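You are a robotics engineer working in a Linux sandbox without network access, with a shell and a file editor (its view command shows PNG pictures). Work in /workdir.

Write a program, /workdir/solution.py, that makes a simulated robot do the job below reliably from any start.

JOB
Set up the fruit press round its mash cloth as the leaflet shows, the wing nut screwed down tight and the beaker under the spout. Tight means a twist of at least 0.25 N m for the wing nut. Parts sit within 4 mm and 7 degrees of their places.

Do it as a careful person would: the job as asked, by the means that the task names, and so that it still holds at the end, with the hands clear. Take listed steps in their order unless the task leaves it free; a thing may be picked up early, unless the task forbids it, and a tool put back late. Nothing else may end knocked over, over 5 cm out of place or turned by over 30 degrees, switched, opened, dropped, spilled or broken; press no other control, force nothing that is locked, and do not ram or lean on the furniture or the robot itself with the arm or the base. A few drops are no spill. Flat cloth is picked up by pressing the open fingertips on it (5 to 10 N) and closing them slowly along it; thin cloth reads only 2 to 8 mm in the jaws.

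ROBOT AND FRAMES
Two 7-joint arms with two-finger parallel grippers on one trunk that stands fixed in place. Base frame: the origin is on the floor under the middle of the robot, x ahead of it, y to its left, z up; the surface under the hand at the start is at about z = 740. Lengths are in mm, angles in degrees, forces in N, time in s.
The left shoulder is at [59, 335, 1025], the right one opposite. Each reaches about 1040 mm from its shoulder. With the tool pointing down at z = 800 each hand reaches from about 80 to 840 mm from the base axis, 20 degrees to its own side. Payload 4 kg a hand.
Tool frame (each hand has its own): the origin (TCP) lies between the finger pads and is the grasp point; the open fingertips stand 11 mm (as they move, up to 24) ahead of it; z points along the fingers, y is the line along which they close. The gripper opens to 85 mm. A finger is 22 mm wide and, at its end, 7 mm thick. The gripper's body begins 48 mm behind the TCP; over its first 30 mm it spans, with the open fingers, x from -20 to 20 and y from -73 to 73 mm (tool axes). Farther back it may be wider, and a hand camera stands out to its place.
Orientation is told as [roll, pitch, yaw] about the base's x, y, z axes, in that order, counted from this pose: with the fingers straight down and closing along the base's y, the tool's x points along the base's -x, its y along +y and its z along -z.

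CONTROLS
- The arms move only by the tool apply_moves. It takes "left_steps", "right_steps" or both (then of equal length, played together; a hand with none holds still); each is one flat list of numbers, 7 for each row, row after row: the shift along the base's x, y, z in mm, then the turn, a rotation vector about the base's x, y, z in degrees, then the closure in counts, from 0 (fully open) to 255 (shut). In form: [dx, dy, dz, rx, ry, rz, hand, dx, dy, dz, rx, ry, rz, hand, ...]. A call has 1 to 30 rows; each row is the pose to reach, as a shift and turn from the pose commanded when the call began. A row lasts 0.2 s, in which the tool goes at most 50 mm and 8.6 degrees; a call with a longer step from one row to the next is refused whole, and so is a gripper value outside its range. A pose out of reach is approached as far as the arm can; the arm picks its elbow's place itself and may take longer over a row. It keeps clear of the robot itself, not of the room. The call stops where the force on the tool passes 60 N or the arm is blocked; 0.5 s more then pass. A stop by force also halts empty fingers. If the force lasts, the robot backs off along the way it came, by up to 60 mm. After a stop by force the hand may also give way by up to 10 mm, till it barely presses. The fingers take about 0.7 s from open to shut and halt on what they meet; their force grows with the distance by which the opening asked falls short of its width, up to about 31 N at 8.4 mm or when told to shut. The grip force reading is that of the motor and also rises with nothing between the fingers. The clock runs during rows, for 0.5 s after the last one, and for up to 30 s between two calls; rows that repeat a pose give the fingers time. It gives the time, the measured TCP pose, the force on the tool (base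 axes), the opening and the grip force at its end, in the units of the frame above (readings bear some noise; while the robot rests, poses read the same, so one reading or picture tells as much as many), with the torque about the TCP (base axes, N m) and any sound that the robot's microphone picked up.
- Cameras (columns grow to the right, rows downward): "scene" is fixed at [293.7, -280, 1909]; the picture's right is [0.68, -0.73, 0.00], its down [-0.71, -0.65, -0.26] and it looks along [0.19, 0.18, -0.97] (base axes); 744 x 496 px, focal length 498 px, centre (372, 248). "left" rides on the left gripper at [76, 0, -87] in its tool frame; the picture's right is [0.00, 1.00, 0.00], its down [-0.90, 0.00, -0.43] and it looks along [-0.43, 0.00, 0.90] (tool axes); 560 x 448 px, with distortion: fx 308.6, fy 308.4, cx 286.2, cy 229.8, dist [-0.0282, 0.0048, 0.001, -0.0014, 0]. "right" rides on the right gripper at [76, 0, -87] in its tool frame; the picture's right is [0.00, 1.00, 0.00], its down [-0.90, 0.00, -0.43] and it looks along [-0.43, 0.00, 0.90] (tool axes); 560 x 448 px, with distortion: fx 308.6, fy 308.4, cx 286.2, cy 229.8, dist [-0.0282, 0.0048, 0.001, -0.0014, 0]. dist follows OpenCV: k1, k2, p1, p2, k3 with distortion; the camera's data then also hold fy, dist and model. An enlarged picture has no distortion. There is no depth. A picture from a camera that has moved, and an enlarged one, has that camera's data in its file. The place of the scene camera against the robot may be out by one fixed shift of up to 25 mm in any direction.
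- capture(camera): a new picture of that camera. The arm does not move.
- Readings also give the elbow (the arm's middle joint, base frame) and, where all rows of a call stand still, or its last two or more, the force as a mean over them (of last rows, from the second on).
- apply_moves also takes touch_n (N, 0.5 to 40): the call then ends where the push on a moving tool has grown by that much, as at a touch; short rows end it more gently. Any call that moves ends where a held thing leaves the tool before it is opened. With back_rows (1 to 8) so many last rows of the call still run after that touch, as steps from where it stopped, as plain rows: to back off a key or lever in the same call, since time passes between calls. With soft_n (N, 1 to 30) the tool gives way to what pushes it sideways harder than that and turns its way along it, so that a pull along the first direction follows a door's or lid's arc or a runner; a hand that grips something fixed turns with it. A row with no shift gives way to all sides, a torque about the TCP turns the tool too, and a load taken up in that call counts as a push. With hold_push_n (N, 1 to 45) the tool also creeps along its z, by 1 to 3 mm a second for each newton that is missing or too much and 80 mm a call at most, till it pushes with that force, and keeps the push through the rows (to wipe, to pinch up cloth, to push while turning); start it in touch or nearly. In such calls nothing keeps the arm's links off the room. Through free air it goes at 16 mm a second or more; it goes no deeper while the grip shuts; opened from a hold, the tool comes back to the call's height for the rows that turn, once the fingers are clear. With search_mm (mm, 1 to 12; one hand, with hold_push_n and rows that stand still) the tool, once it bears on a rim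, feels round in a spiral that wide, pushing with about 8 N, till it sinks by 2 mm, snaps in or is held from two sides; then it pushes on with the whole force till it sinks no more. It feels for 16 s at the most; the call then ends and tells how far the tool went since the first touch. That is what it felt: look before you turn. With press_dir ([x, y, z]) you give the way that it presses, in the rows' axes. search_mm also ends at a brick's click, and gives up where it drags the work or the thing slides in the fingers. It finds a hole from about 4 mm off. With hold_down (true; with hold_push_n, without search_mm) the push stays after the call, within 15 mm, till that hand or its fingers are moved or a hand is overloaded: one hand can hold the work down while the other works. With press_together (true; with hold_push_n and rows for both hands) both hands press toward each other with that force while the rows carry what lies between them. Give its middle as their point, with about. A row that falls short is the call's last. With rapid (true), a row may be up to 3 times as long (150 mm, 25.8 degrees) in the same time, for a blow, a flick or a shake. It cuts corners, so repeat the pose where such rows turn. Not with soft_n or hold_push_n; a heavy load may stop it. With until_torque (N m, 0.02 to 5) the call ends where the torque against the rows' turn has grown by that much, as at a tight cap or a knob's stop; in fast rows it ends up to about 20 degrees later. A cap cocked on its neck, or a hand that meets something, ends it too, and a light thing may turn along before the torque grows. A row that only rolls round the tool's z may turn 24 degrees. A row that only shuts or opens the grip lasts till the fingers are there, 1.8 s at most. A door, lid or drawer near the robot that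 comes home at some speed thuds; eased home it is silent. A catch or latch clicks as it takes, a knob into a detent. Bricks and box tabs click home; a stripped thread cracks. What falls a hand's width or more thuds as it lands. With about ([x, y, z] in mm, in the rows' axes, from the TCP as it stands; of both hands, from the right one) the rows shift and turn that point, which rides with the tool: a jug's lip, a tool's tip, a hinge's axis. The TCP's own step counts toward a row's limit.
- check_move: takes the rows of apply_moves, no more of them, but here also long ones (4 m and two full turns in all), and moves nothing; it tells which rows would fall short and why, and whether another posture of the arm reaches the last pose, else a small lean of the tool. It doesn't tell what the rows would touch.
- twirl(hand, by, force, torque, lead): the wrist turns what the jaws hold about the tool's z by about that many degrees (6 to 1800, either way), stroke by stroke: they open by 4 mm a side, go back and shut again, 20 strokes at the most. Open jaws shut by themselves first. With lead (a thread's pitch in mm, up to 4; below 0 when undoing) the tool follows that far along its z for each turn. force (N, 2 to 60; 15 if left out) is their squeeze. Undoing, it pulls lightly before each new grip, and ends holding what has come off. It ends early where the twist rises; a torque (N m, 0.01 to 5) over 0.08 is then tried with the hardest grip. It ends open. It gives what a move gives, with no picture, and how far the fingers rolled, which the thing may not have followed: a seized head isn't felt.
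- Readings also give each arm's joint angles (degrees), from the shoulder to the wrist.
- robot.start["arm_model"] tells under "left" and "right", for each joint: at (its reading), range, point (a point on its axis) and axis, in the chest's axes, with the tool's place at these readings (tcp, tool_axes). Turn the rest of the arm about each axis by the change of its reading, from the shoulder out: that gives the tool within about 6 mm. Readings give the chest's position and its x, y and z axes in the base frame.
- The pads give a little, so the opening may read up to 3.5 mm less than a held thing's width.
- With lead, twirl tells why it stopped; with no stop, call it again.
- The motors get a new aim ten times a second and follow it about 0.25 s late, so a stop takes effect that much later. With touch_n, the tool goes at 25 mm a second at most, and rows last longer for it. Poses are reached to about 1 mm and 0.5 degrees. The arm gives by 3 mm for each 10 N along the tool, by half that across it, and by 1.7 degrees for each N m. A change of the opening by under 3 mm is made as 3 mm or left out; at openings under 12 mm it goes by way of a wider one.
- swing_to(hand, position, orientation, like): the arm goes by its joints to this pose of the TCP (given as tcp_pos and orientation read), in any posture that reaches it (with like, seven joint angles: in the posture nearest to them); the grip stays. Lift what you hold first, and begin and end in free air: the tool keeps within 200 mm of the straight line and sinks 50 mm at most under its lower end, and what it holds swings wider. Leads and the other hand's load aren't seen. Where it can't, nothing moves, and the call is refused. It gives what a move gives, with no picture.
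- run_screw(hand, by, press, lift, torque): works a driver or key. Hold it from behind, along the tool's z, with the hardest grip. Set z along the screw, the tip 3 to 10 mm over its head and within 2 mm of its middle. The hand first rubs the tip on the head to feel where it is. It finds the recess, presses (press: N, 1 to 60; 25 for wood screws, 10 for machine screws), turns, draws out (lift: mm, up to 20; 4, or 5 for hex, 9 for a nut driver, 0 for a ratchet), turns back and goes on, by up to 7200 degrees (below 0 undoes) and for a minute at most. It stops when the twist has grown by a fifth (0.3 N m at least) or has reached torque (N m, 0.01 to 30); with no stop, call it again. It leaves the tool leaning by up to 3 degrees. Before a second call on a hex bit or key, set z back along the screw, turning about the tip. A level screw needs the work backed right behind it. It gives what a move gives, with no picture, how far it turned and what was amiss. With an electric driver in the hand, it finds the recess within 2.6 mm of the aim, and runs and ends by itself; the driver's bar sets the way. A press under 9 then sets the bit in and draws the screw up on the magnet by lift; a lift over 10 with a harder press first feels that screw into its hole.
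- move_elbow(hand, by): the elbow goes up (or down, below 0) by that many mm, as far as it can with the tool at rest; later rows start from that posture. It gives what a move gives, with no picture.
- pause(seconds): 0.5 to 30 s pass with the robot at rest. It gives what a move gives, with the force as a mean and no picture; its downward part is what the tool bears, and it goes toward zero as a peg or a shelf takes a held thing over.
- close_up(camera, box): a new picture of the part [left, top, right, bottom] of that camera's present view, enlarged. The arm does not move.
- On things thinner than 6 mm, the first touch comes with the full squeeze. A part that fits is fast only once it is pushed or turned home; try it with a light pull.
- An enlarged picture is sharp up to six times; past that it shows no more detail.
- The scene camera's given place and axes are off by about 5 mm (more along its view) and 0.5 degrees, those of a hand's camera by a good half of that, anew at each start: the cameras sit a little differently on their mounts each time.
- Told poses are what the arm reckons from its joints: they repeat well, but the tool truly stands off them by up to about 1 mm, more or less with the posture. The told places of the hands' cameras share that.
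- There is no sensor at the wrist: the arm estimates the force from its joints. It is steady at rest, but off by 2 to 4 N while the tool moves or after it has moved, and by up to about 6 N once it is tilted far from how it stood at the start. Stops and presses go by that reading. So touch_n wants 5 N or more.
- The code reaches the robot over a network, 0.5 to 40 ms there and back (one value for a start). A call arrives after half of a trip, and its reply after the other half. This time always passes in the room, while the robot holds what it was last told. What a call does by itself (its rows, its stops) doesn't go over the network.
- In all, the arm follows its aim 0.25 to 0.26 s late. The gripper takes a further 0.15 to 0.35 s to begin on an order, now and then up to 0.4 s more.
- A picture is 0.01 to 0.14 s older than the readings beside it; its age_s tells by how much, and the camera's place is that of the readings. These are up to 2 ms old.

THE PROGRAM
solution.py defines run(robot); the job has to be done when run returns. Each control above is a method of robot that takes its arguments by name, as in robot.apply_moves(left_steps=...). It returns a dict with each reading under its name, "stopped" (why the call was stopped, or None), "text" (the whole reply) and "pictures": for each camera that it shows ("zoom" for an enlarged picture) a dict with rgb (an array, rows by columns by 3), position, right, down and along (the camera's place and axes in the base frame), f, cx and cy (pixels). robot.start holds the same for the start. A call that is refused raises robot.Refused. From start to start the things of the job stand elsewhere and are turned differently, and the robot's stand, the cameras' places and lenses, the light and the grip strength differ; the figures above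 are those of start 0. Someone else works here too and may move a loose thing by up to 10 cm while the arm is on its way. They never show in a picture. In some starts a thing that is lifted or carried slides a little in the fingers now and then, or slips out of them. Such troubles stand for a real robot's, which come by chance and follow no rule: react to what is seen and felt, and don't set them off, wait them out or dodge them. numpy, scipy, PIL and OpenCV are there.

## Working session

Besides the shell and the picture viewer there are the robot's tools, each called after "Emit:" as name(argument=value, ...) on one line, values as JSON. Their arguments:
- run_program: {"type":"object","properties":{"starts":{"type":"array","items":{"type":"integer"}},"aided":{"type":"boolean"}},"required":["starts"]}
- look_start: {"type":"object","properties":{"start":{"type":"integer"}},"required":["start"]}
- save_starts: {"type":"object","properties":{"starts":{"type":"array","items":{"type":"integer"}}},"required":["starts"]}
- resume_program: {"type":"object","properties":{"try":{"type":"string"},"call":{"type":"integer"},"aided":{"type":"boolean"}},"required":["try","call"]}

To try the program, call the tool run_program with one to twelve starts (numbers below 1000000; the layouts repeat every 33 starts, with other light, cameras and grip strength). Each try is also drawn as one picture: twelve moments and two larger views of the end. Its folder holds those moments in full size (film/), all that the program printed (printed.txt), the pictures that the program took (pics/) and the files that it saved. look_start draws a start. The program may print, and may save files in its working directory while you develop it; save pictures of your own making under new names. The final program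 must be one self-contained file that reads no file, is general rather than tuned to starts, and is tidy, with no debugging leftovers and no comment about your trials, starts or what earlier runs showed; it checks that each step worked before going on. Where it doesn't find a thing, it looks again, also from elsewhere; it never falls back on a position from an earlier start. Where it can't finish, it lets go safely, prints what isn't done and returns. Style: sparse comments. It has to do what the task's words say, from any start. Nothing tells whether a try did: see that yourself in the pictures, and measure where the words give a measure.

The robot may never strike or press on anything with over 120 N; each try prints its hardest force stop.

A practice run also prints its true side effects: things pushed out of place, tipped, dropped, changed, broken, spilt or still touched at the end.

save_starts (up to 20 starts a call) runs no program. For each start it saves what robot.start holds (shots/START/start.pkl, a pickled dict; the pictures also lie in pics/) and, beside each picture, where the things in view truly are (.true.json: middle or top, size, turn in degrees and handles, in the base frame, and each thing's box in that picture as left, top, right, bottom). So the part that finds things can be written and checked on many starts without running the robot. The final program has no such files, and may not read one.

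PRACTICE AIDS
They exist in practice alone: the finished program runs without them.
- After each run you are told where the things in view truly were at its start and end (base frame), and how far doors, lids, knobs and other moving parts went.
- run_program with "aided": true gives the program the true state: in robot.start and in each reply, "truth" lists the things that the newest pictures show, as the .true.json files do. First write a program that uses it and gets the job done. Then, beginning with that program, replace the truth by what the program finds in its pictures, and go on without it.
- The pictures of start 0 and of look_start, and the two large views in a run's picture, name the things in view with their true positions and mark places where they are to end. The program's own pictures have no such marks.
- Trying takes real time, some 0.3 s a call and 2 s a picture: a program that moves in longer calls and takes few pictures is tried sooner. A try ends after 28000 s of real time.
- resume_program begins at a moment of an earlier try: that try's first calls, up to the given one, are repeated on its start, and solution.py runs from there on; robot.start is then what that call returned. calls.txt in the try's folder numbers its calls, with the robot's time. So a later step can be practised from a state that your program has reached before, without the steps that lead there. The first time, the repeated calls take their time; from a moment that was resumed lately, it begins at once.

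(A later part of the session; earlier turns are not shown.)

```bash
cd /workdir; cat src/80_job* src/70_handle*
```

```text
# ---------------------------------------------------------------- the job

MOST_TRIES = 45
MOST_IN_A_ROW = 6
MOST_SECONDS = 8000


class Job(Fitter):
    def __init__(self, robot):
        super().__init__(robot)
        self.tight = False

    def open_places(self, step):
        return [place for place in step if not any(thing.place is place for thing in self.things)]

    def choose(self, places):
        """The next move toward these places, such that the step's other place is also served well."""
        kind = places[0].kind
        parts = [thing for thing in self.of_kind(kind) if not thing.place]
        if not parts:
            raise Setback(f"no {places[0].name} is in sight")
        for thing in filter(self.on_press, parts):
            parts, places = [thing], [self.nearest_place(thing, places)]
        sides = {side: 0.2 * arm.parked for side, arm in self.arms.items()}
        for thing in parts:
            move = thing.toppled and kind is not STAPLE and self.stand_up(thing, sides)
            if move:
                return move
        spots = {place: place.spots(self.base) for place in places}
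        moves = {(thing, place): choose_way(thing, spots[place], self.things, sides)
                 for thing in parts for place in places}
        costs = {pair: move.cost if move else 9.0 for pair, move in moves.items()}
        pairs = min((list(zip(chosen, order)) for chosen in itertools.permutations(parts, min(len(parts), len(places)))
                     for order in itertools.permutations(places)), key=lambda pairs: sum(costs[pair] for pair in pairs))
        thing, place = min(pairs, key=costs.get)
        move = self.better_way(thing, spots[place], sides, moves[thing, place])
        if move is None:
            self.push_out(thing)
            raise Setback(f"the {place.name} could not be taken to its place from where it lay")
        return move

    def stand_up(self, thing, sides):
        """The next move toward setting a toppled part upright, or None."""
        handy, stands = joined(self.stands(thing)), joined(self.stands(thing, 16))
        return (choose_way(thing, handy + stands, self.things, sides)
                or choose_detour(thing, self.table_spots(thing, thing.pose, 5), stands, self.things, sides)
                or choose_detour(thing, self.beds(thing), stands, self.things, sides))

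    def bring_out(self, thing, sides):
        """A move that takes a part, lying as it does, to some open place where it may be easier to grip; or None."""
        spots = self.table_spots(thing, thing.pose, 4)
        moves = (choose_move(thing, spots[k], self.things, sides) for k in self.rng.permutation(len(spots)))
        return next(filter(None, moves), None)

    def make_room(self, thing, spots, sides, bound):
        """The move of a placed part on to these spots, if this one can then have its place more easily."""
        for placed in self.of_kind(thing.kind):
            if placed.place:
                others = [other for other in self.things if other is not placed]
                second = choose_way(thing, placed.place.spots(self.base), others, sides, bound)
                return second and choose_way(placed, spots, self.things, sides, bound + 1 - second.cost)
        return None

    def better_way(self, thing, spots, sides, move):
        """The move itself, or, if it is a hard one or there is none, the first of an easier way."""
        bound = move.cost - 1.5 if move else np.inf
        if bound < 2:
            return move
        if thing.kind is STAPLE and not thing.toppled:
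            move = self.make_room(thing, spots, sides, bound) or move
        if thing.kind is not STAPLE or not any(alike(STAPLE, slot, thing.pose) for slot in self.slots()):
            move = choose_detour(thing, self.stands(thing), spots, self.things, sides, bound) or move
        if move is None and thing.kind is STAPLE:
            move = choose_detour(thing, self.beds(thing), spots, self.things, sides)
        if move is None and thing.toppled:
            move = self.stand_up(thing, sides) or self.bring_out(thing, sides)
        return move

    def nearest_place(self, thing, places):
        return min(places, key=lambda place: sum(misfit(place, inverse(self.base.pose) @ thing.pose)))

    def serve(self, places):
        """Moves one part and sees how it sits."""
        move = self.choose(places)
        arm, thing, place = self.arms[move.side], move.thing, move.spot.place
        note(f"=== {place.name if place else 'detour ' + thing.kind.name} {arm.name} cost {move.cost:.1f} width {move.grip.width} lean {180 - tilt(move.source @ move.grip.pose):.0f} clock {self.rig.readings['clock']}")  # dev
        self.carry_out(move)
        if place:
            views = self.pictures(arm, thing)
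            self.check_assembly(views)
            if not self.inspect(views, thing, place):
                raise Setback(f"the {place.name} does not seem to sit right")
            thing.place = place

    def review_press(self, arm):
        """Looks at the press from several sides and settles which of the latest parts are in their places."""
        views = self.base_views([arm]) or self.base_views([self.arms[-arm.side]])
        self.check_assembly(views)
        begun = [step for step in STEPS if len(self.open_places(step)) < len(step)]
        for thing in self.things:
            if begun and thing.place in begun[-1] and not self.inspect(views, thing, thing.place):
                thing.place = None
        for thing in self.things:
            places = [place for place in self.next_places() if place.kind is thing.kind]
            if places and not thing.place and self.on_press(thing):
                place = self.nearest_place(thing, places)
                thing.place = place if self.inspect(views, thing, place) else None
        return views

    def next_places(self):
        return next(filter(None, map(self.open_places, STEPS)), [])

    def recover(self, thoroughly):
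        """Empties the hands and brings the map up to date."""
        for arm in self.arms.values():
            if not arm.parked:
                self.back_off(arm)
            if arm.load:
                self.set_down(arm)
        arm, near = self.focus
        self.look_again(arm, near, self.review_press(arm), thoroughly)

    def advance(self):
        """Does the next thing that is due; tells whether there was any."""
        nuts = [thing for thing in self.of_kind(NUT) if thing.place]
        mark("step")  # dev
        if nuts and not self.tight:
            self.tight = self.screw_down(nuts[0])
            if not self.tight:
                if nuts[0].pose[2, 3] > TABLE + NUT_SEAT + 9.5:
                    nuts[0].place = None
                    self.serve(self.next_places())
                raise Setback("the wing nut has not come down tight")
        elif self.next_places():
            self.serve(self.next_places())
        else:
            return False
        return True

    def work(self):
        self.focus = self.rig.arms[0], self.base.pose[:3, 3]
        in_a_row = 0
        for _ in range(MOST_TRIES):
            try:
                if in_a_row:
                    mark("recover")  # dev
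                    self.recover(in_a_row > 1)
                if not self.advance():
                    return
                in_a_row = 0
            except Setback as setback:
                print(f"Setback: {setback}")
                note(f"SETBACK {setback}")  # dev
                in_a_row += 1
                if in_a_row == MOST_IN_A_ROW or self.rig.readings["clock"] > MOST_SECONDS:
                    return

    def finish(self):
        """Lets go of anything still held, takes the hands away and tells what is not done."""
        for arm in self.arms.values():
            try:
                if not arm.parked:
                    self.back_off(arm)
                if arm.load:
                    self.set_down(arm)
                self.park(arm)
            except Setback as setback:
                print(f"Setback: {setback}")
        undone = [place.name for step in STEPS for place in self.open_places(step)]
        undone += [] if self.tight else ["tightening the wing nut"]
        print("Not done: " + ", ".join(undone) if undone else "The fruit press is set up.")


def run(robot):
    job = Job(robot)
    try:
        job.survey()
        job.work()
    except Setback as setback:
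        print(f"Setback: {setback}")
    finally:
        job.finish()
# ---------------------------------------------------------------- taking parts and putting them down

NEARBY = np.array([3.0, 3.0, 0.3, 0.1, 0.1, 3.0])
GRIPPED = np.array([0.7, 0.6, 0.5, 0.8, 1.0, 0.8])
STILL = np.array([0.12, 0.12, 0.12, 0.2, 0.2, 0.2])
SAGGED = np.array([0.4, 0.4, 5.0, 0.8, 2.0, 0.8])
SLID = np.array([2.0, 1.0, 3.0, 2.0, 5.0, 2.0])


class Handler(Workplace):
    def pictures(self, arm, thing):
        """The hand's view, and an enlarged one as well if the thing is small."""
        views = [arm.look()]
        if thing.kind is STAPLE:
            pose = views[0].tool @ arm.hold if thing is arm.load else thing.pose
            views.append(arm.look(apply(pose, (0, 0, -12)), 32))
        return views

    def confirm(self, arm, thing):
        """Fits a thing that is about to be taken to a fresh view; raises if it is not there."""
        views, screens = self.pictures(arm, thing), screens_of(self.things, thing)
        before = thing.pose
        fit = settle(views, thing, screens, NEARBY, 2.5)
        if fit < 0.5:
            found = Thing(thing.kind, before)
            sweep_table(views[:1], found, screens, 12, 12)
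            fit, thing.pose = max((fit, thing.pose), (settle(views, found, screens, NEARBY, 2.5) - 0.08, found.pose),
                                  key=lambda option: option[0])
        colours, shown = self.colours_of(views, thing)
        note(f"confirm {thing.kind.name} {difference(before, thing.pose)} e{fit:.2f} c{colours:.2f} n{shown:.2f}")  # dev
        sketch(views, [thing], "confirm")  # dev
        if fit < 0.36 or shown > 0.3 and colours < (0.05 if thing.kind in (NUT, STAPLE) else 0.5):
            self.things.remove(thing)
            raise Setback(f"the {thing.kind.name} is not where it was")
        return views[0]

    def lift(self, arm, spot):
        """Lifts the load straight up, or back along the spot's way in if something stands over it."""
        start, others = arm.aim, [thing for thing in self.things if thing is not arm.load]
        way = np.array([(0, 0, 25), (0, 0, LIFT)])
        balls = hand_balls(arm.gap, arm.load.shape, arm.hold)
        if spot.place and clearance(arm.side, [raised(start, z) for z in (25, 35, LIFT)], balls, others).min() < -1:
            way = spot.way_in[::-1]
        if any(arm.glide(shift(*offset) @ start, 5, touch=12) for offset in way[:-1]) \
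                or arm.glide(shift(*way[-1]) @ start, 10):
            name = arm.load.kind.name
            if arm.holding:
                arm.glide(start, 5, touch=12)
                self.let_go(arm, 4)
            raise Setback(f"the {name} did not come up")
        arm.take_bearing()

    def take(self, move):
        arm, grip, thing = self.arms[move.side], move.grip, move.thing
        on_thing = inverse(thing.pose) @ move.source @ grip.pose
        others = [other for other in self.things if other is not thing]
        _, opening, way = approach(arm.side, thing.pose @ on_thing, grip.width, thing, others)
        arm.ask_gap(opening)
        self.travel(arm, shift(*LIFT * way) @ thing.pose @ on_thing)
        view = self.confirm(arm, thing)
        aim = thing.pose @ on_thing @ inverse(view.tool) @ arm.pose
        met = arm.glide(shift(*32 * way) @ aim, 8) or arm.glide(aim, 5, touch=8)
        if not met:
            arm.set_gap(grip.width - 5 if thing.kind is BEAKER else 0)
        note(f"  gripped {met} gap {arm.gap} of {grip.width} force {arm.force} off {difference(aim, arm.pose)}")  # dev
        if met or abs(arm.gap - grip.width) > 3.4:
            thing.bad_grips.append(grip.pose)
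            arm.set_gap(opening)
            arm.glide(shift(*LIFT * way) @ aim, 8)
            raise Setback(f"the fingers did not get hold of the {thing.kind.name}")
        thing.pose, thing.place = thing.pose @ on_thing @ inverse(grip.pose), None
        arm.load, arm.grip, arm.hold = thing, grip, inverse(grip.pose)
        _, arm.hold = self.fit_hold(arm, self.pictures(arm, thing), arm.hold, GRIPPED, 2.5)
        note(f"  grasp {difference(np.eye(4), arm.hold @ arm.grip.pose)} e{_:.2f}")  # dev
        self.lift(arm, move.spot)
        self.check_hold(arm, self.pictures(arm, thing))

    def fit_hold(self, arm, views, hold, spread, reach):
        """How well the load fits the views when it may differ so much from this hold, and the hold found."""
        thing, tool = arm.load, views[0].tool
        hanging = tool @ shift(z=fingertip(arm.gap) - 6) @ turn(y=np.degrees(np.arctan2(-tool[2, 0], -tool[2, 2])))
        thing.pose = tool @ hold
        motion, fit = refine(views, [thing], spread, screens_of(self.things, thing), hanging, reach)
        return fit, inverse(tool) @ motion @ thing.pose

    def check_hold(self, arm, views):
        """Measures anew how the load sits in the fingers, in which it may have slid down or swung."""
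        thing, tool = arm.load, views[0].tool
        pads = tool @ shift(z=fingertip(arm.gap) - 6)
        down = unit(tool[2, 1] * tool[:3, 1] - UP)
        swung = [shift(*5 * down) @ nudge(pads, [0, 0, 0, 0, angle, 0]) @ tool @ arm.hold
                 for angle in range(-25, 26, 5)]
        slid = sweep(views, thing.shape, swung, np.array([down, 0.4 * np.cross(down, tool[:3, 1])]), 10, 1.25,
                     screens_of(self.things, thing))
        guesses = (arm.hold, STILL, 0.6), (arm.hold, SAGGED, 3.0), (inverse(tool) @ slid, SLID, 2.0)
        options = [self.fit_hold(arm, views, *guess) for guess in guesses]
        fit, arm.hold = options[np.argmax([fit - doubt for (fit, _), doubt in zip(options, (0, 0.1, 0.2))])]
        thing.pose = tool @ arm.hold
        note(f"  hold {difference(np.eye(4), arm.hold @ arm.grip.pose)} e{'/'.join(f'{o[0]:.2f}' for o in options)} gap {arm.gap} f {arm.force}")  # dev
        if fit < 0.2 or not arm.holding:
            raise Setback(f"the {thing.kind.name} is not in the fingers as it was")

    def between_lugs(self, views, goal):
        """A staple's goal, moved to the middle between the two holes as these views show them."""
        lugs = [Thing(LUG, self.base.pose @ turn(z=90 - 90 * np.sign((inverse(self.base.pose) @ goal)[1, 3]))
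                      @ shift(*LUG_HOLE * [k, 1], TRAY_FLOOR + LUG_TOP)) for k in (1, -1)]
        before = np.array([lug.pose[:3, 3] for lug in lugs])
        for lug in lugs:
            settle(views, lug, screens_of(self.of_kind(STAPLE)), ON_TABLE * [0.2, 0.2, 1, 1, 1, 0.1], 1.5)
        after = np.array([lug.pose[:3, 3] for lug in lugs])
        note("  lugs", apply(inverse(self.base.pose), after).ravel())  # dev
        a, b = before[1] - before[0], after[1] - after[0]
        return moved(goal, np.r_[(after - before).mean(0), np.degrees(np.cross(unit(a), unit(b))) * 0.5 * UP])

    def sight(self, arm, spot, index):
        """The aim that would bring the load to this pose of the spot, as the hand's camera now sees the two."""
        views = self.pictures(arm, arm.load)
        self.check_hold(arm, views)
        if spot.place:
            self.check_assembly(views)
        elif spot.support:
            settle(views, spot.support, screens_of(self.things, spot.support))
        goal = spot.poses[index]
        if spot.place and spot.place.kind is STAPLE:
            goal = self.between_lugs(views, goal)
        sketch(views, self.assembly + [arm.load], "sight")  # dev
        return goal @ inverse(arm.load.pose) @ arm.pose

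    def line_up(self, arm, spot, index):
        """Brings the load over its seat; gives the aim at which it would sit there."""
        for attempt in range(3):
            arm.take_bearing()
            seat = self.sight(arm, spot, index)
            error = difference(arm.aim @ arm.hold, shift(*spot.way_in[-1]) @ seat @ arm.hold)
            note(f"  line up {error} lag {difference(arm.aim, arm.pose)}")  # dev
            if np.abs(error).max() > 12:
                raise Setback(f"the {arm.load.kind.name} has shifted in the fingers")
            if np.abs(error).max() < 1.5 or attempt == 2:
                return seat
            arm.glide(shift(*spot.way_in[-1]) @ seat, 3)

    def lower(self, arm, spot, seat):
        """Lowers the load till it bears; tells how far above the seat that was."""
        top = arm.aim[2, 3] - seat[2, 3]
        heights = [top] + [z for z in (*range(46, 12, -4), 12, 10, 8, 6, 4, 2, 0.5, -1, -1) if z < top - 1]
        arm.feel([shift(*spot.at_height(z)) @ seat for z in heights], 8)
        note(f"  lowered: left {arm.pose[2, 3] - seat[2, 3]:.1f} force {arm.force} lag {difference(arm.aim, arm.pose)}")  # dev
        if not arm.holding:
            raise Setback(f"the {arm.load.kind.name} slipped out")
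        return arm.pose[2, 3] - seat[2, 3]

    def goal_cost(self, arm, spot):
        """The cost of putting the load down at this spot as it is held now, and the best pose's index."""
        others = [thing for thing in self.things if thing is not arm.load]
        best = best_goal(arm.side, arm.load.kind, Grip(inverse(arm.hold), arm.grip.width, 0), spot, others)
        if best[1] is None and np.abs(difference(np.eye(4), arm.hold @ arm.grip.pose)).max() < 4:
            return best_goal(arm.side, arm.load.kind, arm.grip, spot, others)
        return best

    def goal_index(self, arm, spot):
        index = self.goal_cost(arm, spot)[1]
        if index is None:
            raise Setback(f"the {arm.load.kind.name} cannot be put there as it is held")
        return index

    def come_near(self, arm, entry):
        """Stops over this pose of the load, above the spindle if it can, to see that the press is still there."""
        lowest = apply(entry, arm.load.shape.corners)[:, 2].min()
        balls = hand_balls(arm.gap, arm.load.shape, arm.hold)
        others = [thing for thing in self.things if thing is not arm.load]
        for rise in np.arange(min(TABLE + SPINDLE_TOP + 10 - lowest, 130), 30, -20):
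            stop = raised(entry, rise) @ inverse(arm.hold)
            if strain(arm.side, stop) < 0.95 and clearance(arm.side, [stop], balls, others)[0] > 10:
                self.travel(arm, stop)
                views = self.pictures(arm, arm.load)
                self.check_hold(arm, views)
                try:
                    return self.check_assembly(views)
                except Setback:
                    return self.check_assembly(self.base_views([arm]))

    def put(self, arm, spot):
        thing, index = arm.load, self.goal_index(arm, spot)
        if spot.place:
            planned = spot.poses[index] @ inverse(arm.hold)
            self.come_near(arm, shift(*spot.way_in[0]) @ spot.poses[index])
            if np.abs(difference(planned, spot.poses[index] @ inverse(arm.hold))).max() > 4:
                index = self.goal_index(arm, spot)
        self.travel(arm, shift(*spot.way_in[0]) @ spot.poses[index] @ inverse(arm.hold))
        seat = self.sight(arm, spot, index)
        if np.abs(difference(arm.aim, shift(*spot.way_in[0]) @ seat)).max() > 6:
            raise Setback(f"the {thing.kind.name} has shifted in the fingers")
        try:
            self.seat(arm, spot, index, seat)
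        except Setback:
            for offset in spot.way_in[::-1]:
                if arm.holding and offset[2] > arm.aim[2, 3] - seat[2, 3]:
                    arm.glide(shift(*offset) @ seat, 5, touch=12)
            raise
        thing.pose = spot.poses[index]
        if thing.kind is NUT:
            thing.pose = thing.pose @ turn(z=heading(arm.pose @ arm.hold) - heading(thing.pose))
        self.let_go(arm, spot.slack)
        if spot.support and spot.support.kind is HOLDER:
            thing.pose = raised(thing.pose, -SLOT_DROP)

    def seat(self, arm, spot, index, seat):
        for offset in spot.way_in[1:]:
            if arm.glide(shift(*offset) @ seat, 5, touch=10):
                raise Setback(f"the {arm.load.kind.name} met something on its way in")
        allowance = np.inf if not spot.support else 2.5 if arm.load.kind is BLOCK else 9.0
        for miss in ((0, 0), (1, 0), (-1, 0), (0, 1), (0, -1)):
            seat = self.line_up(arm, spot, index)
            mark("lower")  # dev
            if self.lower(arm, spot, nudge(self.base.pose, [*miss, 0, 0, 0, 0]) @ seat) < allowance:
                if not spot.place or arm.load.kind is not NUT or self.start_thread(arm):
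                    return
            arm.glide(shift(*spot.way_in[-1]) @ seat, 5, touch=12)
        raise Misfit(f"the {arm.load.kind.name} does not go into its place")

    def start_thread(self, arm):
        """Presses the nut on while turning it a little; tells whether a light pull then finds it fast."""
        start = arm.pose
        axis = shift(*(start @ arm.hold)[:3, 3])
        arm.play([nudge(axis, [0, 0, -depth, 0, 0, -angle]) @ start
                  for depth, angle in ((2, 0), (4, 0), (4, 0), (4, 5), (4, 10), (4, 15), (4, 20))])
        pressed = arm.pose
        arm.glide(raised(arm.aim, pressed[2, 3] - arm.aim[2, 3] + 3.5), 3)
        fast = arm.pose[2, 3] - pressed[2, 3] < 1.8
        note(f"  thread: pressed {pressed[2, 3] - start[2, 3]:.1f} z {(pressed @ arm.hold)[2, 3] - TABLE:.1f} rose {arm.pose[2, 3] - pressed[2, 3]:.1f} force {arm.force}")  # dev
        arm.glide(raised(arm.aim, -3.5), 3)
        return fast

    def let_go(self, arm, slack):
        arm.set_gap(arm.grip.width + 2 * slack)
        arm.load = None
        way = way_out(arm.side, arm.pose, arm.gap, self.things)[1]
        note(f"  let go: gap {arm.gap} force {arm.force} way {way}")  # dev
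        start = arm.aim
        if arm.play([shift(*(share * way)) @ start for share in (0.04, 0.1, 0.18, 0.3, 0.45, 0.65, 0.85, 1, 1)]):
            raise Setback("the hand was caught on its way out")
        arm.take_bearing()

    def carry_out(self, move):
        """Takes a part and puts it down; a part that is still held after a setback is tried again."""
        arm = self.arms[move.side]
        self.focus = arm, move.thing.pose[:3, 3]
        self.take(move)
        for attempt in range(3):
            try:
                return self.put(arm, move.spot)
            except Setback as setback:
                if not arm.holding or attempt == 2 or isinstance(setback, Misfit):
                    move.thing.bad_grips.append(move.grip.pose)
                    raise
                note("SETBACK, trying again:", setback)  # dev

    def push_out(self, thing):
        """Pushes a part that cannot be gripped toward more room, with the shut fingertips."""
        push = choose_push(thing, self.things, self.table)
        if push:
            side, pose, stroke = push
            arm = self.arms[side]
            self.focus = arm, thing.middle + stroke
            arm.ask_gap(0)
            self.travel(arm, raised(pose, LIFT))
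            self.things.remove(thing)
            if not arm.glide(pose, 5, touch=8):
                note(f"PUSH {thing.kind.name} by {stroke} lean {180 - tilt(pose):.0f} f {arm.force}")  # dev
                arm.glide(shift(*stroke) @ pose, 5, touch=10)
                note(f"  pushed to {difference(pose, arm.pose)} f {arm.force}")  # dev
                arm.glide(shift(*-8 * unit(stroke)) @ arm.aim, 4)
            arm.glide(raised(arm.aim, LIFT), 8, touch=12)

    def set_down(self, arm):
        """Puts the load back on the table, by touch alone if need be."""
        thing = arm.load
        with contextlib.suppress(Setback):
            self.check_hold(arm, self.pictures(arm, thing))
            spots = joined(self.stands(thing)) + joined(self.beds(thing))
            for spot in [spot for spot in spots if self.goal_cost(arm, spot)[1] is not None][:1]:
                self.put(arm, spot)
        if arm.holding:
            for place in free_places(thing, self.things, self.table, 8):
                over = from_course(arm.side, np.r_[place, TABLE + 150, arm.course[3:]])[0]
                over[:2, 3] += place - apply(over @ arm.hold, thing.shape.middle)[:2]
                if strain(arm.side, np.array([over, raised(over, -130)]), True).max() < 1:
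                    with contextlib.suppress(Setback):
                        self.travel(arm, over)
                        break
            arm.glide(raised(arm.aim, TABLE + 15 - arm.aim[2, 3]), 5, touch=8)
            self.focus = arm, arm.pose[:3, 3]
            thing.pose = arm.pose @ arm.hold
            self.let_go(arm, 8)
        self.back_off(arm)

    def back_off(self, arm):
        """Lifts the hand clear after a setback and takes note of a load that is gone."""
        self.rig.call("pause", seconds=1.0)
        arm.aim = arm.pose
        if arm.load and not arm.holding:
            self.things.remove(arm.load)
            self.focus, arm.load = (arm, arm.pose[:3, 3]), None
        others = [thing for thing in self.things if thing is not arm.load]
        if clearance(arm.side, [arm.pose], hand_balls(arm.gap, arm.load and arm.load.shape, arm.hold), others)[0] < 4:
            way = 40 * UP if arm.load else way_out(arm.side, arm.pose, arm.gap, others)[1]
            arm.glide(shift(*way) @ arm.aim, 5, touch=15)
```

```bash
cd /workdir; cat src/20_parts* src/45_places* src/30_view*
```

```text
# ---------------------------------------------------------------- the parts (z up, origin at the bottom)

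ON_EDGE = turn(x=90)
TRAY_FLOOR, CLOTH_TOP, SPINDLE_TOP = 78.0, 148.0, 246.0
LUG_HOLE, LUG_TOP = np.array([10.0, 76.0]), 84.0
NOTCH, BATTEN_TOP = 24.0, 26.0
BEAKER_SPOT = np.array([0.0, -126.0, 14.0])


def base_shape():
    """Origin on the spindle's axis; the spout points along -y."""
    shape = Shape(5.0)
    shape.prism(rectangle(-115, 115, -165, 110), 0, 12, paint="wood", edges="ts")
    shape.prism(rectangle(-113, 113, -163, 108), 0, 14, paint="wood", edges="")
    for angle in (90, 210, 330):
        shape.prism(rectangle(78, 112, -12, 12), 14, 18, turn(z=angle), "red", edges="")
        shape.prism(rectangle(74, 96, -8, 8), 18, 74, turn(z=angle), "red", edges="")
    shape.prism(arc(94, count=24), 73, TRAY_FLOOR, paint="red", edges="")
    outer, inner = arc(97, -85, 265, 25), arc(92, -85, 265, 25)
    for k in range(24):
        shape.prism([inner[k], outer[k], outer[k + 1], inner[k + 1]], TRAY_FLOOR, 93, paint="red", edges="")
    shape.prism(np.r_[arc(96.9, -85, 265, 61), arc(91.6, 265, -85, 61)], TRAY_FLOOR, 93, edges="t")
    shape.prism(rectangle(-9.5, 9.5, -112.5, -95), 75, 86, paint="red", edges="ts")
    shape.solid(np.r_[np.c_[arc(53.2, count=20), np.full(20, TRAY_FLOOR)], np.c_[arc(53.2, count=20), np.full(20, 138)],
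                      np.c_[arc(47, count=20), np.full(20, CLOTH_TOP)]], "cloth")
    shape.spacing = 2.0
    shape.prism(arc(6.9, count=24), CLOTH_TOP, SPINDLE_TOP - 3, paint="steel", edges="s")
    shape.prism(arc(5.2, count=16), SPINDLE_TOP - 3, SPINDLE_TOP + 0.4, paint="steel", edges="t")
    return shape.finish()


def basket_shape():
    """Origin on the basket's axis; the middle stave stands on +x."""
    shape = Shape(3.0)
    for k in range(-3, 4):
        shape.prism(rectangle(56.3, 63.1, -10.4, 10.4), 0, 92, turn(z=25.2 * k), "wood")
    hoop = arc(63.9, -86, 86, 15)
    for z0, z1 in ((12, 26), (69, 83)):
        for a, b in zip(hoop, hoop[1:]):
            shape.prism([0.98 * a, a, b, 0.98 * b], z0, z1, paint="steel", edges="")
            for z, way in ((z0, -UP), (z1, UP)):
                shape.edge(np.r_[a, z], np.r_[b, z], np.r_[unit(a + b), 0], way)
    shape.spacing = 1.5
    for k in (1, -1):
        add_lug(shape, shift(*LUG_HOLE * [1, k], LUG_TOP) @ turn(z=90 - 90 * k))
    return shape.finish()


def add_lug(shape, T=np.eye(4)):
    """Origin at the mouth of the hole; the lug points along +y."""
    shape.prism(rectangle(-8, 8, -11.5, 7.9), -10.8, 0, T, "steel")
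    shape.prism(arc(3.35, count=16)[::-1], -10.8, 0, T, edges="t")
    return shape


def add_bar(shape, z0, z1, notched_below, T):
    top = [(40, z1), (33.5, z1), (32, z1 - 3), (16, z1 - 3), (14.5, z1)]
    top += [(-x, z) for x, z in top[::-1]]
    bottom = [(-x, z0 + z1 - z) for x, z in top] if notched_below else [(-40, z0), (40, z0)]
    shape.prism(bottom + top, -7, 7, T @ ON_EDGE)
    shape.prism(rectangle(-40, 40, z0 + 3 * notched_below, z1 - 3), -7, 7, T @ ON_EDGE, "wood", edges="")
    for x0, x1 in ((-40, -33.5), (-14.5, 14.5), (33.5, 40)):
        shape.prism(rectangle(x0, x1, z0, z1), -7, 7, T @ ON_EDGE, "wood", edges="")


def board_shape():
    """Origin at the middle of the full disc; the round side is +x."""
    shape = Shape(2.0)
    rim = arc(55, -89.5, 89.5, 25)
    shape.prism(np.r_[rim, [(0.4, 8), (7.8, 8), (7.8, -8), (0.4, -8)]], 0, 11.8)
    shape.prism(arc(55, -81.8, 81.8, 15), 0, 11.8, paint="wood", edges="")
    for k in (1, -1):
        shape.prism(rectangle(0.4, 8, *sorted((8 * k, 54.5 * k))), 0, 11.8, paint="wood", edges="")
    add_bar(shape, 11.8, BATTEN_TOP, False, shift(NOTCH) @ turn(z=90))
    return shape.finish()


def block_shape():
    shape = Shape(1.5)
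    add_bar(shape, 0, 20, True, np.eye(4))
    return shape.finish()


def plate_shape():
    shape = Shape()
    shape.prism(arc(37, count=48), 0, 8, paint="red")
    shape.prism(arc(15, count=32), 8, 20, paint="red")
    shape.prism(arc(7.8, count=24)[::-1], 0, 20, edges="t")
    return shape.finish()


def nut_shape():
    shape = Shape(1.2)
    shape.prism(arc(13.8, count=32), 0, 18, paint="dark")
    shape.prism(arc(8.4, count=24)[::-1], 0, 18, edges="t")
    for angle in (0, 180):
        wing = [(12.5, 3.8), (35.4, 9.4), (39.5, 25.7), (31, 29.5), (12.5, 16)]
        shape.prism(wing, -3.85, 3.85, turn(z=angle) @ ON_EDGE, "dark")
    return shape.finish()


def staple_shape():
    """Origin under the middle of the head."""
    shape = Shape(0.8)
    side = [(1.8, 0), (3, 1.2), (3, 14.8), (1.8, 16)]
    shape.prism(side + [(-y, z) for y, z in side[::-1]], -14.8, 14.8, turn(z=90) @ ON_EDGE, "green")
    for x in (-10, 10):
        shape.prism(arc(2.0, count=16, centre=(x, 0)), -22, 0, paint="steel", edges="sb")
    return shape.finish()


def box_shape(outline, height, spacing=100.0):
    shape = Shape(spacing)
    shape.prism(outline, 0, height, paint="wood")
    return shape.finish()


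def beaker_shape():
    shape = Shape()
    shape.prism(arc(25), 0, 49.8, edges="bs")
    shape.prism(arc(25), 0, 3, paint="white", edges="")
    ring = arc(1, count=18)
    for a, b in zip(ring, np.roll(ring, -1, 0)):
        shape.prism([22 * a, 25 * a, 25 * b, 22 * b], 3, 49.8, paint="white", edges="")
        shape.prism([21.9 * a, 25.8 * a, 25.8 * b, 21.9 * b], 49.8, 52.5, paint="blue", edges="")
    shape.prism(arc(25.8), 49.8, 52.5, edges="tb")
    shape.prism(arc(21.9)[::-1], 49.8, 52.5, edges="t")
    return shape.finish()


def leaflet_shape():
    """Origin at the middle of the sheet's lower edge; it leans back along +x."""
    shape = Shape(8.0)
    shape.prism(rectangle(0, 3, -212, 212), 0, 299, turn(y=30), "paper")
    return shape.finish()


class Kind:
    """A sort of thing: its shape, telling colours, the turn after which it looks the same, and its count.

    Its bed is the turn that lays it on its side, for those that can wait like that.
    """

    def __init__(self, name, shape, paints, period, count, least_area, least_score=0.3, bed=np.eye(4)):
        self.name, self.shape, self.paints, self.bed = name, shape, paints, bed
        self.period, self.count, self.least_area, self.least_score = period, count, least_area, least_score

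    def marks(self):
        """The corners of the solids that have its telling colours."""
        return np.concatenate([s for s, paint in zip(self.shape.solids, self.shape.paints) if paint in self.paints])


BASE = Kind("press base", base_shape(), ["red", "wood"], 360, 1, 6000, 0.12)
LEAFLET = Kind("leaflet", leaflet_shape(), ["paper"], 360, 1, 15000, 0.12)
BASKET = Kind("basket half", basket_shape(), ["wood"], 360, 2, 1200, 0.22, turn(y=90))
HOLDER = Kind("staple block", box_shape(rectangle(-58, 58, -20, 20), 30, 2.5), ["wood"], 180, 1, 2000, 0.4)
BOARD = Kind("half board", board_shape(), ["wood"], 360, 2, 2000)
BLOCK = Kind("notched block", block_shape(), ["wood"], 180, 4, 500, 0.24, ON_EDGE)
PLATE = Kind("pressure plate", plate_shape(), ["red"], 15, 1, 1500)
BEAKER = Kind("beaker", beaker_shape(), ["blue"], 15, 1, 40, 0.2, turn(x=89))
NUT = Kind("wing nut", nut_shape(), ["dark"], 180, 1, 300, 0.15, ON_EDGE)
STAPLE = Kind("staple", staple_shape(), ["green"], 180, 2, 60, 0.2, ON_EDGE)
LUG = Kind("lug", add_lug(Shape(0.8)).finish(), [], 360, 0, 0)
UNSEEN = Kind("whatever stands on the table", box_shape(rectangle(380, 1200, -800, 800), 265), [], 360, 0, 0)
LOOSE = (BASKET, HOLDER, BOARD, PLATE, BLOCK, BEAKER, NUT)


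class Thing:
    def __init__(self, kind, pose):
        self.kind, self.shape, self.pose = kind, kind.shape, pose
        self.place, self.bad_grips, self.takes = None, [], {}

    @property
    def middle(self):
        return apply(self.pose, self.shape.middle)

    @property
    def toppled(self):
        return min(tilt(self.pose @ same) for same in likenesses(self.kind)) > 25


def likenesses(kind):
    """The turns of a part after which it looks the same."""
    turns = [turn(z=yaw) for yaw in range(0, 360, kind.period)]
    flip = shift(z=kind.shape.high[2]) @ turn(x=180)
    return turns + [T @ flip for T in turns] if kind in (BLOCK, HOLDER) else turns


# ---------------------------------------------------------------- the leaflet's places, in the base's frame

class Place:
    """A part's pose in the press, its possible ways there through the air, and its way on while it slides in."""

    def __init__(self, name, kind, pose, ways_in, entry=((0, 0, 0),)):
        self.name, self.kind, self.pose = name, kind, pose
        self.ways_in, self.entry = np.array(ways_in, float), np.array(entry, float)

    def spots(self, press):
        turns = [turn(z=yaw) for yaw in range(0, 360, 15)] if self.kind is NUT else likenesses(self.kind)
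        poses, axes = press.pose @ self.pose @ np.array(turns), press.pose[:3, :3].T
        return [Spot(poses, way_in @ axes, self.entry @ axes, self, press) for way_in in self.ways_in]


def pair(name, kind, pose, ways_in, entry=((0, 0, 0),)):
    """Two places opposite each other."""
    return [Place(name, kind, T @ pose, apply(T, ways_in), apply(T, entry)) for T in (turn(z=0), turn(z=180))]


LAYER = CLOTH_TOP + BATTEN_TOP - 6
NUT_SEAT = LAYER + 54
STEPS = [
    pair("basket half", BASKET, shift(z=TRAY_FLOOR),
         [[(out + 4, 0, 50), (out, 0, 22), (2.5, 0, 19)] for out in (30, 12)],
         [(2.5, 0, 9), (0.5, 0, 4), (0.3, 0, 0)]),
    pair("staple", STAPLE, shift(0, LUG_HOLE[1], TRAY_FLOOR + LUG_TOP),
         [[(0, out, 55), (0, 0, 27)] for out in (8, 0)]),
    pair("half board", BOARD, shift(z=CLOTH_TOP),
         [[(out + 3, 0, 47), (out, 0, 30), (0.3, 0, 27)] for out in (25, 12)],
         [(0.3, 0, 20), (1.2, 0, 16), (1.2, 0, 7), (0.5, 0, 2)]),
    pair("lower block", BLOCK, shift(0, NOTCH, LAYER),
         [[(0, out, 35), (0, 0, 11)] for out in (16, 4)]),
    pair("upper block", BLOCK, shift(NOTCH, 0, LAYER + 14) @ turn(z=90),
         [[(out, 0, 35), (0, 0, 11)] for out in (16, 4)]),
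    [Place("pressure plate", PLATE, shift(z=LAYER + 34), [[(0, 0, 62), (0, 0, 47)]])],
    [Place("wing nut", NUT, shift(z=SPINDLE_TOP - 12.5), [[(0, 0, 33), (0, 0, 18)]])],
    [Place("beaker", BEAKER, shift(*BEAKER_SPOT),
           [[(x, y, 32), (x, y, 6), (0, 0, 5)] for x, y in ((0, -19), (36, -4), (-36, -4))])]]


def misfit(place, pose):
    """How far, in mm and degrees, a part with this pose in the base's frame is from its place."""
    middle = shift(*place.kind.shape.middle)
    steps = np.array([difference(place.pose @ same @ middle, pose @ middle) for same in likenesses(place.kind)])
    if place.kind in (PLATE, NUT, BEAKER):
        steps = np.array([[*steps[0, :3], tilt(pose), 0, 0]])
    if place.kind is NUT:
        steps[:, 2] -= steps[:, 2].clip(NUT_SEAT - place.pose[2, 3], 0)
    return min(np.linalg.norm(steps.reshape(-1, 2, 3), axis=2), key=sum)


# ---------------------------------------------------------------- pictures

def ramp(x, low, high):
    return np.clip((x - low) / (high - low), 0, 1)


def contrast(change):
    """The size of a change of colour, with hue counting for more than brightness."""
    grey = change.mean(-1, keepdims=True)
    return np.sqrt(grey[..., 0] ** 2 + 2.0 * ((change - grey) ** 2).sum(-1))


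class Camera:
    """What has been learnt of a camera: how it sits on its mount, where the tool is, and its colour cast."""

    def __init__(self):
        self.mount, self.tool_offsets, self.casts = np.eye(4), [], []

    @property
    def tool(self):
        first = self.tool_offsets[0]
        return moved(first, np.mean([difference(first, offset) for offset in self.tool_offsets[:8]], 0))


class View:
    """A picture and the pose of its camera, whose axes are right, down and along."""

    def __init__(self, picture, camera, enlarged=False):
        self.camera, self.enlarged = camera, enlarged
        self.rgb = np.asarray(picture["rgb"])
        self.height, self.width = self.rgb.shape[:2]
        self.told = np.eye(4)
        axes = np.array([picture[k] for k in ("right", "down", "along")], float).T
        self.told[:3, :3] = Rotation.from_matrix(axes).as_matrix()
        self.told[:3, 3] = picture["position"]
        self.focal = np.array([picture["f"], picture.get("fy", picture["f"])], float)
        self.centre = np.array([picture["cx"], picture["cy"]], float)
        self.dist = picture.get("dist")
        self.tones = (FINE * cv2.GaussianBlur(self.rgb.astype(np.float32) + 4, (0, 0), 0.8)).astype(np.uint16)
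        self.screens, self.edge_cache = [], {}

    @property
    def pose(self):
        return self.told @ self.camera.mount

    @property
    def eye(self):
        return self.pose[:3, 3]

    def project(self, points):
        local = apply(inverse(self.pose), points)
        x, y = np.moveaxis(local[..., :2] / np.maximum(local[..., 2:], 1.0), -1, 0)
        if self.dist is not None:
            k1, k2, p1, p2, k3 = self.dist
            r2 = np.minimum(x * x + y * y, 3.0)
            g = 1 + r2 * (k1 + r2 * (k2 + r2 * k3))
            x, y = (x * g + 2 * p1 * x * y + p2 * (r2 + 2 * x * x), y * g + p1 * (r2 + 2 * y * y) + 2 * p2 * x * y)
        return np.stack([x, y], -1) * self.focal + self.centre

    def scale(self, point):
        """Pixels to the millimetre at this point."""
        return self.focal[0] / max((point - self.eye) @ self.pose[:3, 2], 30.0)

    def ray(self, pixel):
        """The direction in which this pixel looks."""
        aim = np.array(pixel, float)
        for _ in range(3):
            ray = self.pose[:3, :3] @ np.r_[(aim - self.centre) / self.focal, 1]
            aim += pixel - self.project(self.eye + 100 * ray)
        return unit(ray)

    def at_height(self, pixel, z):
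        """The point at this height that shows in this pixel."""
        ray = self.ray(pixel)
        return self.eye + ray * (z - self.eye[2]) / min(ray[2], -1e-3)

    def inside(self, pixels, border=2):
        return ((pixels > border) & (pixels < [self.width - border, self.height - border])).all(-1)

    def read(self, image, pixels):
        grid = (pixels - 0.5).astype(np.float32)
        return cv2.remap(image, grid[..., 0], grid[..., 1], cv2.INTER_LINEAR, borderMode=cv2.BORDER_REPLICATE)

    def hidden(self, points, screens):
        out = np.zeros(len(points), bool)
        for shape, pose, margin in screens:
            back = inverse(pose)
            local, eye = apply(back, points), apply(back, self.eye)
            sight = eye - local
            along = np.clip(((shape.middle - local) * sight).sum(1) / (sight * sight).sum(1), 0, 1)
            near = np.linalg.norm(local + along[:, None] * sight - shape.middle, axis=1) < shape.radius + margin
            near &= ~out
            if near.any():
                out[near] = shape.hides(local[near], eye, margin)
        return out

    def visible(self, shape, pose, screens=()):
        index = shape.facing(apply(inverse(pose), self.eye))
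        points = apply(pose, shape.points[index])
        ahead = (points - self.eye) @ self.pose[:3, 2] > 20
        keep = ahead & self.inside(self.project(points))
        index, points = index[keep], points[keep]
        return index[~self.hidden(points, list(screens) + self.screens)]

    def profiles(self, shape, pose, index, reach):
        """Pixels and normals of these edge samples, and contrast and brightness across each, pixel by pixel."""
        points = apply(pose, shape.points[index])
        pixels = self.project(points)
        along = unit(self.project(points + 0.5 * shape.tangents[index] @ pose[:3, :3].T) - pixels)
        across = along[:, ::-1] * [1, -1]
        grid = pixels[:, None] + np.arange(-reach - 1, reach + 2)[:, None] * across[:, None]
        tones = sum(self.read(self.tones, grid + s * along[:, None]) / np.float32(FINE) for s in (-1.5, 0, 1.5)) / 3
        return pixels, across, contrast((tones[:, 2:] - tones[:, :-2]) / 2), tones[:, 1:-1].mean(2)

    def edge_maps(self, tolerance):
        """For eight directions, how surely (out of 255) an edge runs that way within this many pixels."""
        if 0 not in self.edge_cache:
            roots = np.sqrt(self.tones / np.float32(FINE))
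            dx, dy = (cv2.Sobel(roots, cv2.CV_32F, *order) / 8 for order in ((1, 0), (0, 1)))
            angles = np.arange(8, dtype=np.float32) * np.float32(np.pi / 8)
            strength = np.array([contrast(dy * np.cos(a) - dx * np.sin(a)) for a in angles])
            sureness = ramp(strength, 0.08, 0.6) * (strength / (strength.max(0) + 1e-6)) ** 6
            self.edge_cache[0] = (255 * sureness).astype(np.uint8)
        if tolerance not in self.edge_cache:
            disc = cv2.getStructuringElement(cv2.MORPH_ELLIPSE, (2 * tolerance + 1,) * 2)
            self.edge_cache[tolerance] = np.array([cv2.GaussianBlur(cv2.dilate(m, disc), (0, 0), 0.6 * tolerance)
                                                   for m in self.edge_cache[0]])
        return self.edge_cache[tolerance]

    def learn_cast(self):
        """The table's colour, taken from the bluer part of what lies at its height."""
        grid = np.mgrid[400:800:8, -500:500:8, TABLE:TABLE + 1].reshape(3, -1).T
        grid = grid[self.inside(self.project(grid))]
        grid = grid[~self.hidden(grid, self.screens)]
        if len(grid) > 200:
            tones = self.read(cv2.blur(self.rgb, (5, 5)), self.project(grid)[None])[0] + 8.0
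            warmth = tones[:, 0] / tones[:, 2]
            low, high = np.percentile(warmth, [10, 40])
            self.camera.casts.append(np.median(tones[(warmth >= low) & (warmth <= high)], 0))

    def colours(self):
        """For each paint, how likely (out of FINE) each pixel is to show it."""
        smooth = cv2.GaussianBlur(self.rgb.astype(np.float32), (0, 0), 0.6) + 8
        tones = np.log(smooth / np.median(self.camera.casts, 0).astype(np.float32))
        light, rg, gb = tones.mean(2), tones[..., 0] - tones[..., 1], tones[..., 1] - tones[..., 2]
        red = ramp(rg - gb, 0.2, 0.4)
        green = ramp(-rg, 0.1, 0.25) * ramp(gb, 0.05, 0.2)
        bleached = 0.14 * ramp(smooth.max(2), 215, 255)
        wood = ramp(rg + gb + bleached, 0.27, 0.45) * (1 - red) * (1 - green)
        blue = ramp(-rg - gb, 0.1, 0.3)
        plain = (1 - red) * (1 - green) * (1 - wood) * (1 - blue)
        table = (plain > 0.5) & (np.abs(light) < 0.45)
        light = light - (np.median(light[table]) if table.any() else 0)
        share, around, hue = (cv2.blur(plain * image, (91, 91)) for image in (1, light, rg))
        shade = np.minimum(around / (share + 0.01), 0) - light
        warmer = ramp(cv2.GaussianBlur(plain * (rg - hue / (share + 0.01)), (0, 0), 1.2), 0.004, 0.022)
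        warmer *= ramp(-cv2.GaussianBlur((red + wood) * ramp(light, -0.9, -0.5), (0, 0), 3), -0.1, -0.02)
        dark = plain * (0.55 * ramp(shade, 0.2, 0.55) * (1 - warmer) + warmer * ramp(shade, -0.1, 0.2))
        odds = dict(red=red, green=green, wood=wood, blue=blue, dark=dark,
                    paper=np.maximum(ramp(light, 0.1, 0.3), red + wood))
        return {paint: np.round(FINE * image).astype(np.uint8) for paint, image in odds.items()}

    def colour(self, paint):
        return self.colours[paint] / np.float32(FINE)

    def paint(self, shape, pose, canvas, inks, scale=1.0, corner=(0, 0)):
        """Fills the outline of each solid on the canvas with its ink, the lowest first."""
        points = apply(pose, shape.corners)
        depths = (points - self.eye) @ self.pose[:3, 2]
        pixels = ((self.project(points) - corner) * scale - 0.5).clip(-4000, 4000)
        pixels = np.round(pixels * 16).astype(np.int32)
        for k in np.argsort([points[part, 2].mean() for part in shape.parts]):
            part = shape.parts[k]
            if depths[part].max() > 25:
                cv2.fillConvexPoly(canvas, cv2.convexHull(pixels[part][depths[part] > 5]), inks[k], shift=4)
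        return canvas

    def clear_of(self, screens, paints=None):
        """One where neither the fingers nor these things show; with paints, only what looks like those counts."""
        free = np.ones((self.height, self.width), np.uint8)
        for shape, pose, _ in sorted(screens, key=lambda screen: screen[1][2, 3]):
            self.paint(shape, pose, free, [int(bool(paints) and paint not in (*paints, "paper", "cloth"))
                                           for paint in shape.paints])
        for shape, pose, _ in self.screens:
            self.paint(shape, pose, free, [0] * len(shape.parts))
        return cv2.erode(free, np.ones((5, 5), np.uint8)).astype(np.float32)

    def blobs(self, paint, free):
        """Middle, longer side and area, in pixels, of each patch of this paint."""
        marked = (self.colour(paint) * free > 0.5).astype(np.uint8)
        marked = cv2.morphologyEx(marked, cv2.MORPH_CLOSE, np.ones((5, 5), np.uint8))
        return [(np.array([left + width / 2, top + height / 2]), max(width, height), area)
                for left, top, width, height, area in cv2.connectedComponentsWithStats(marked)[2][1:] if area > 10]
```

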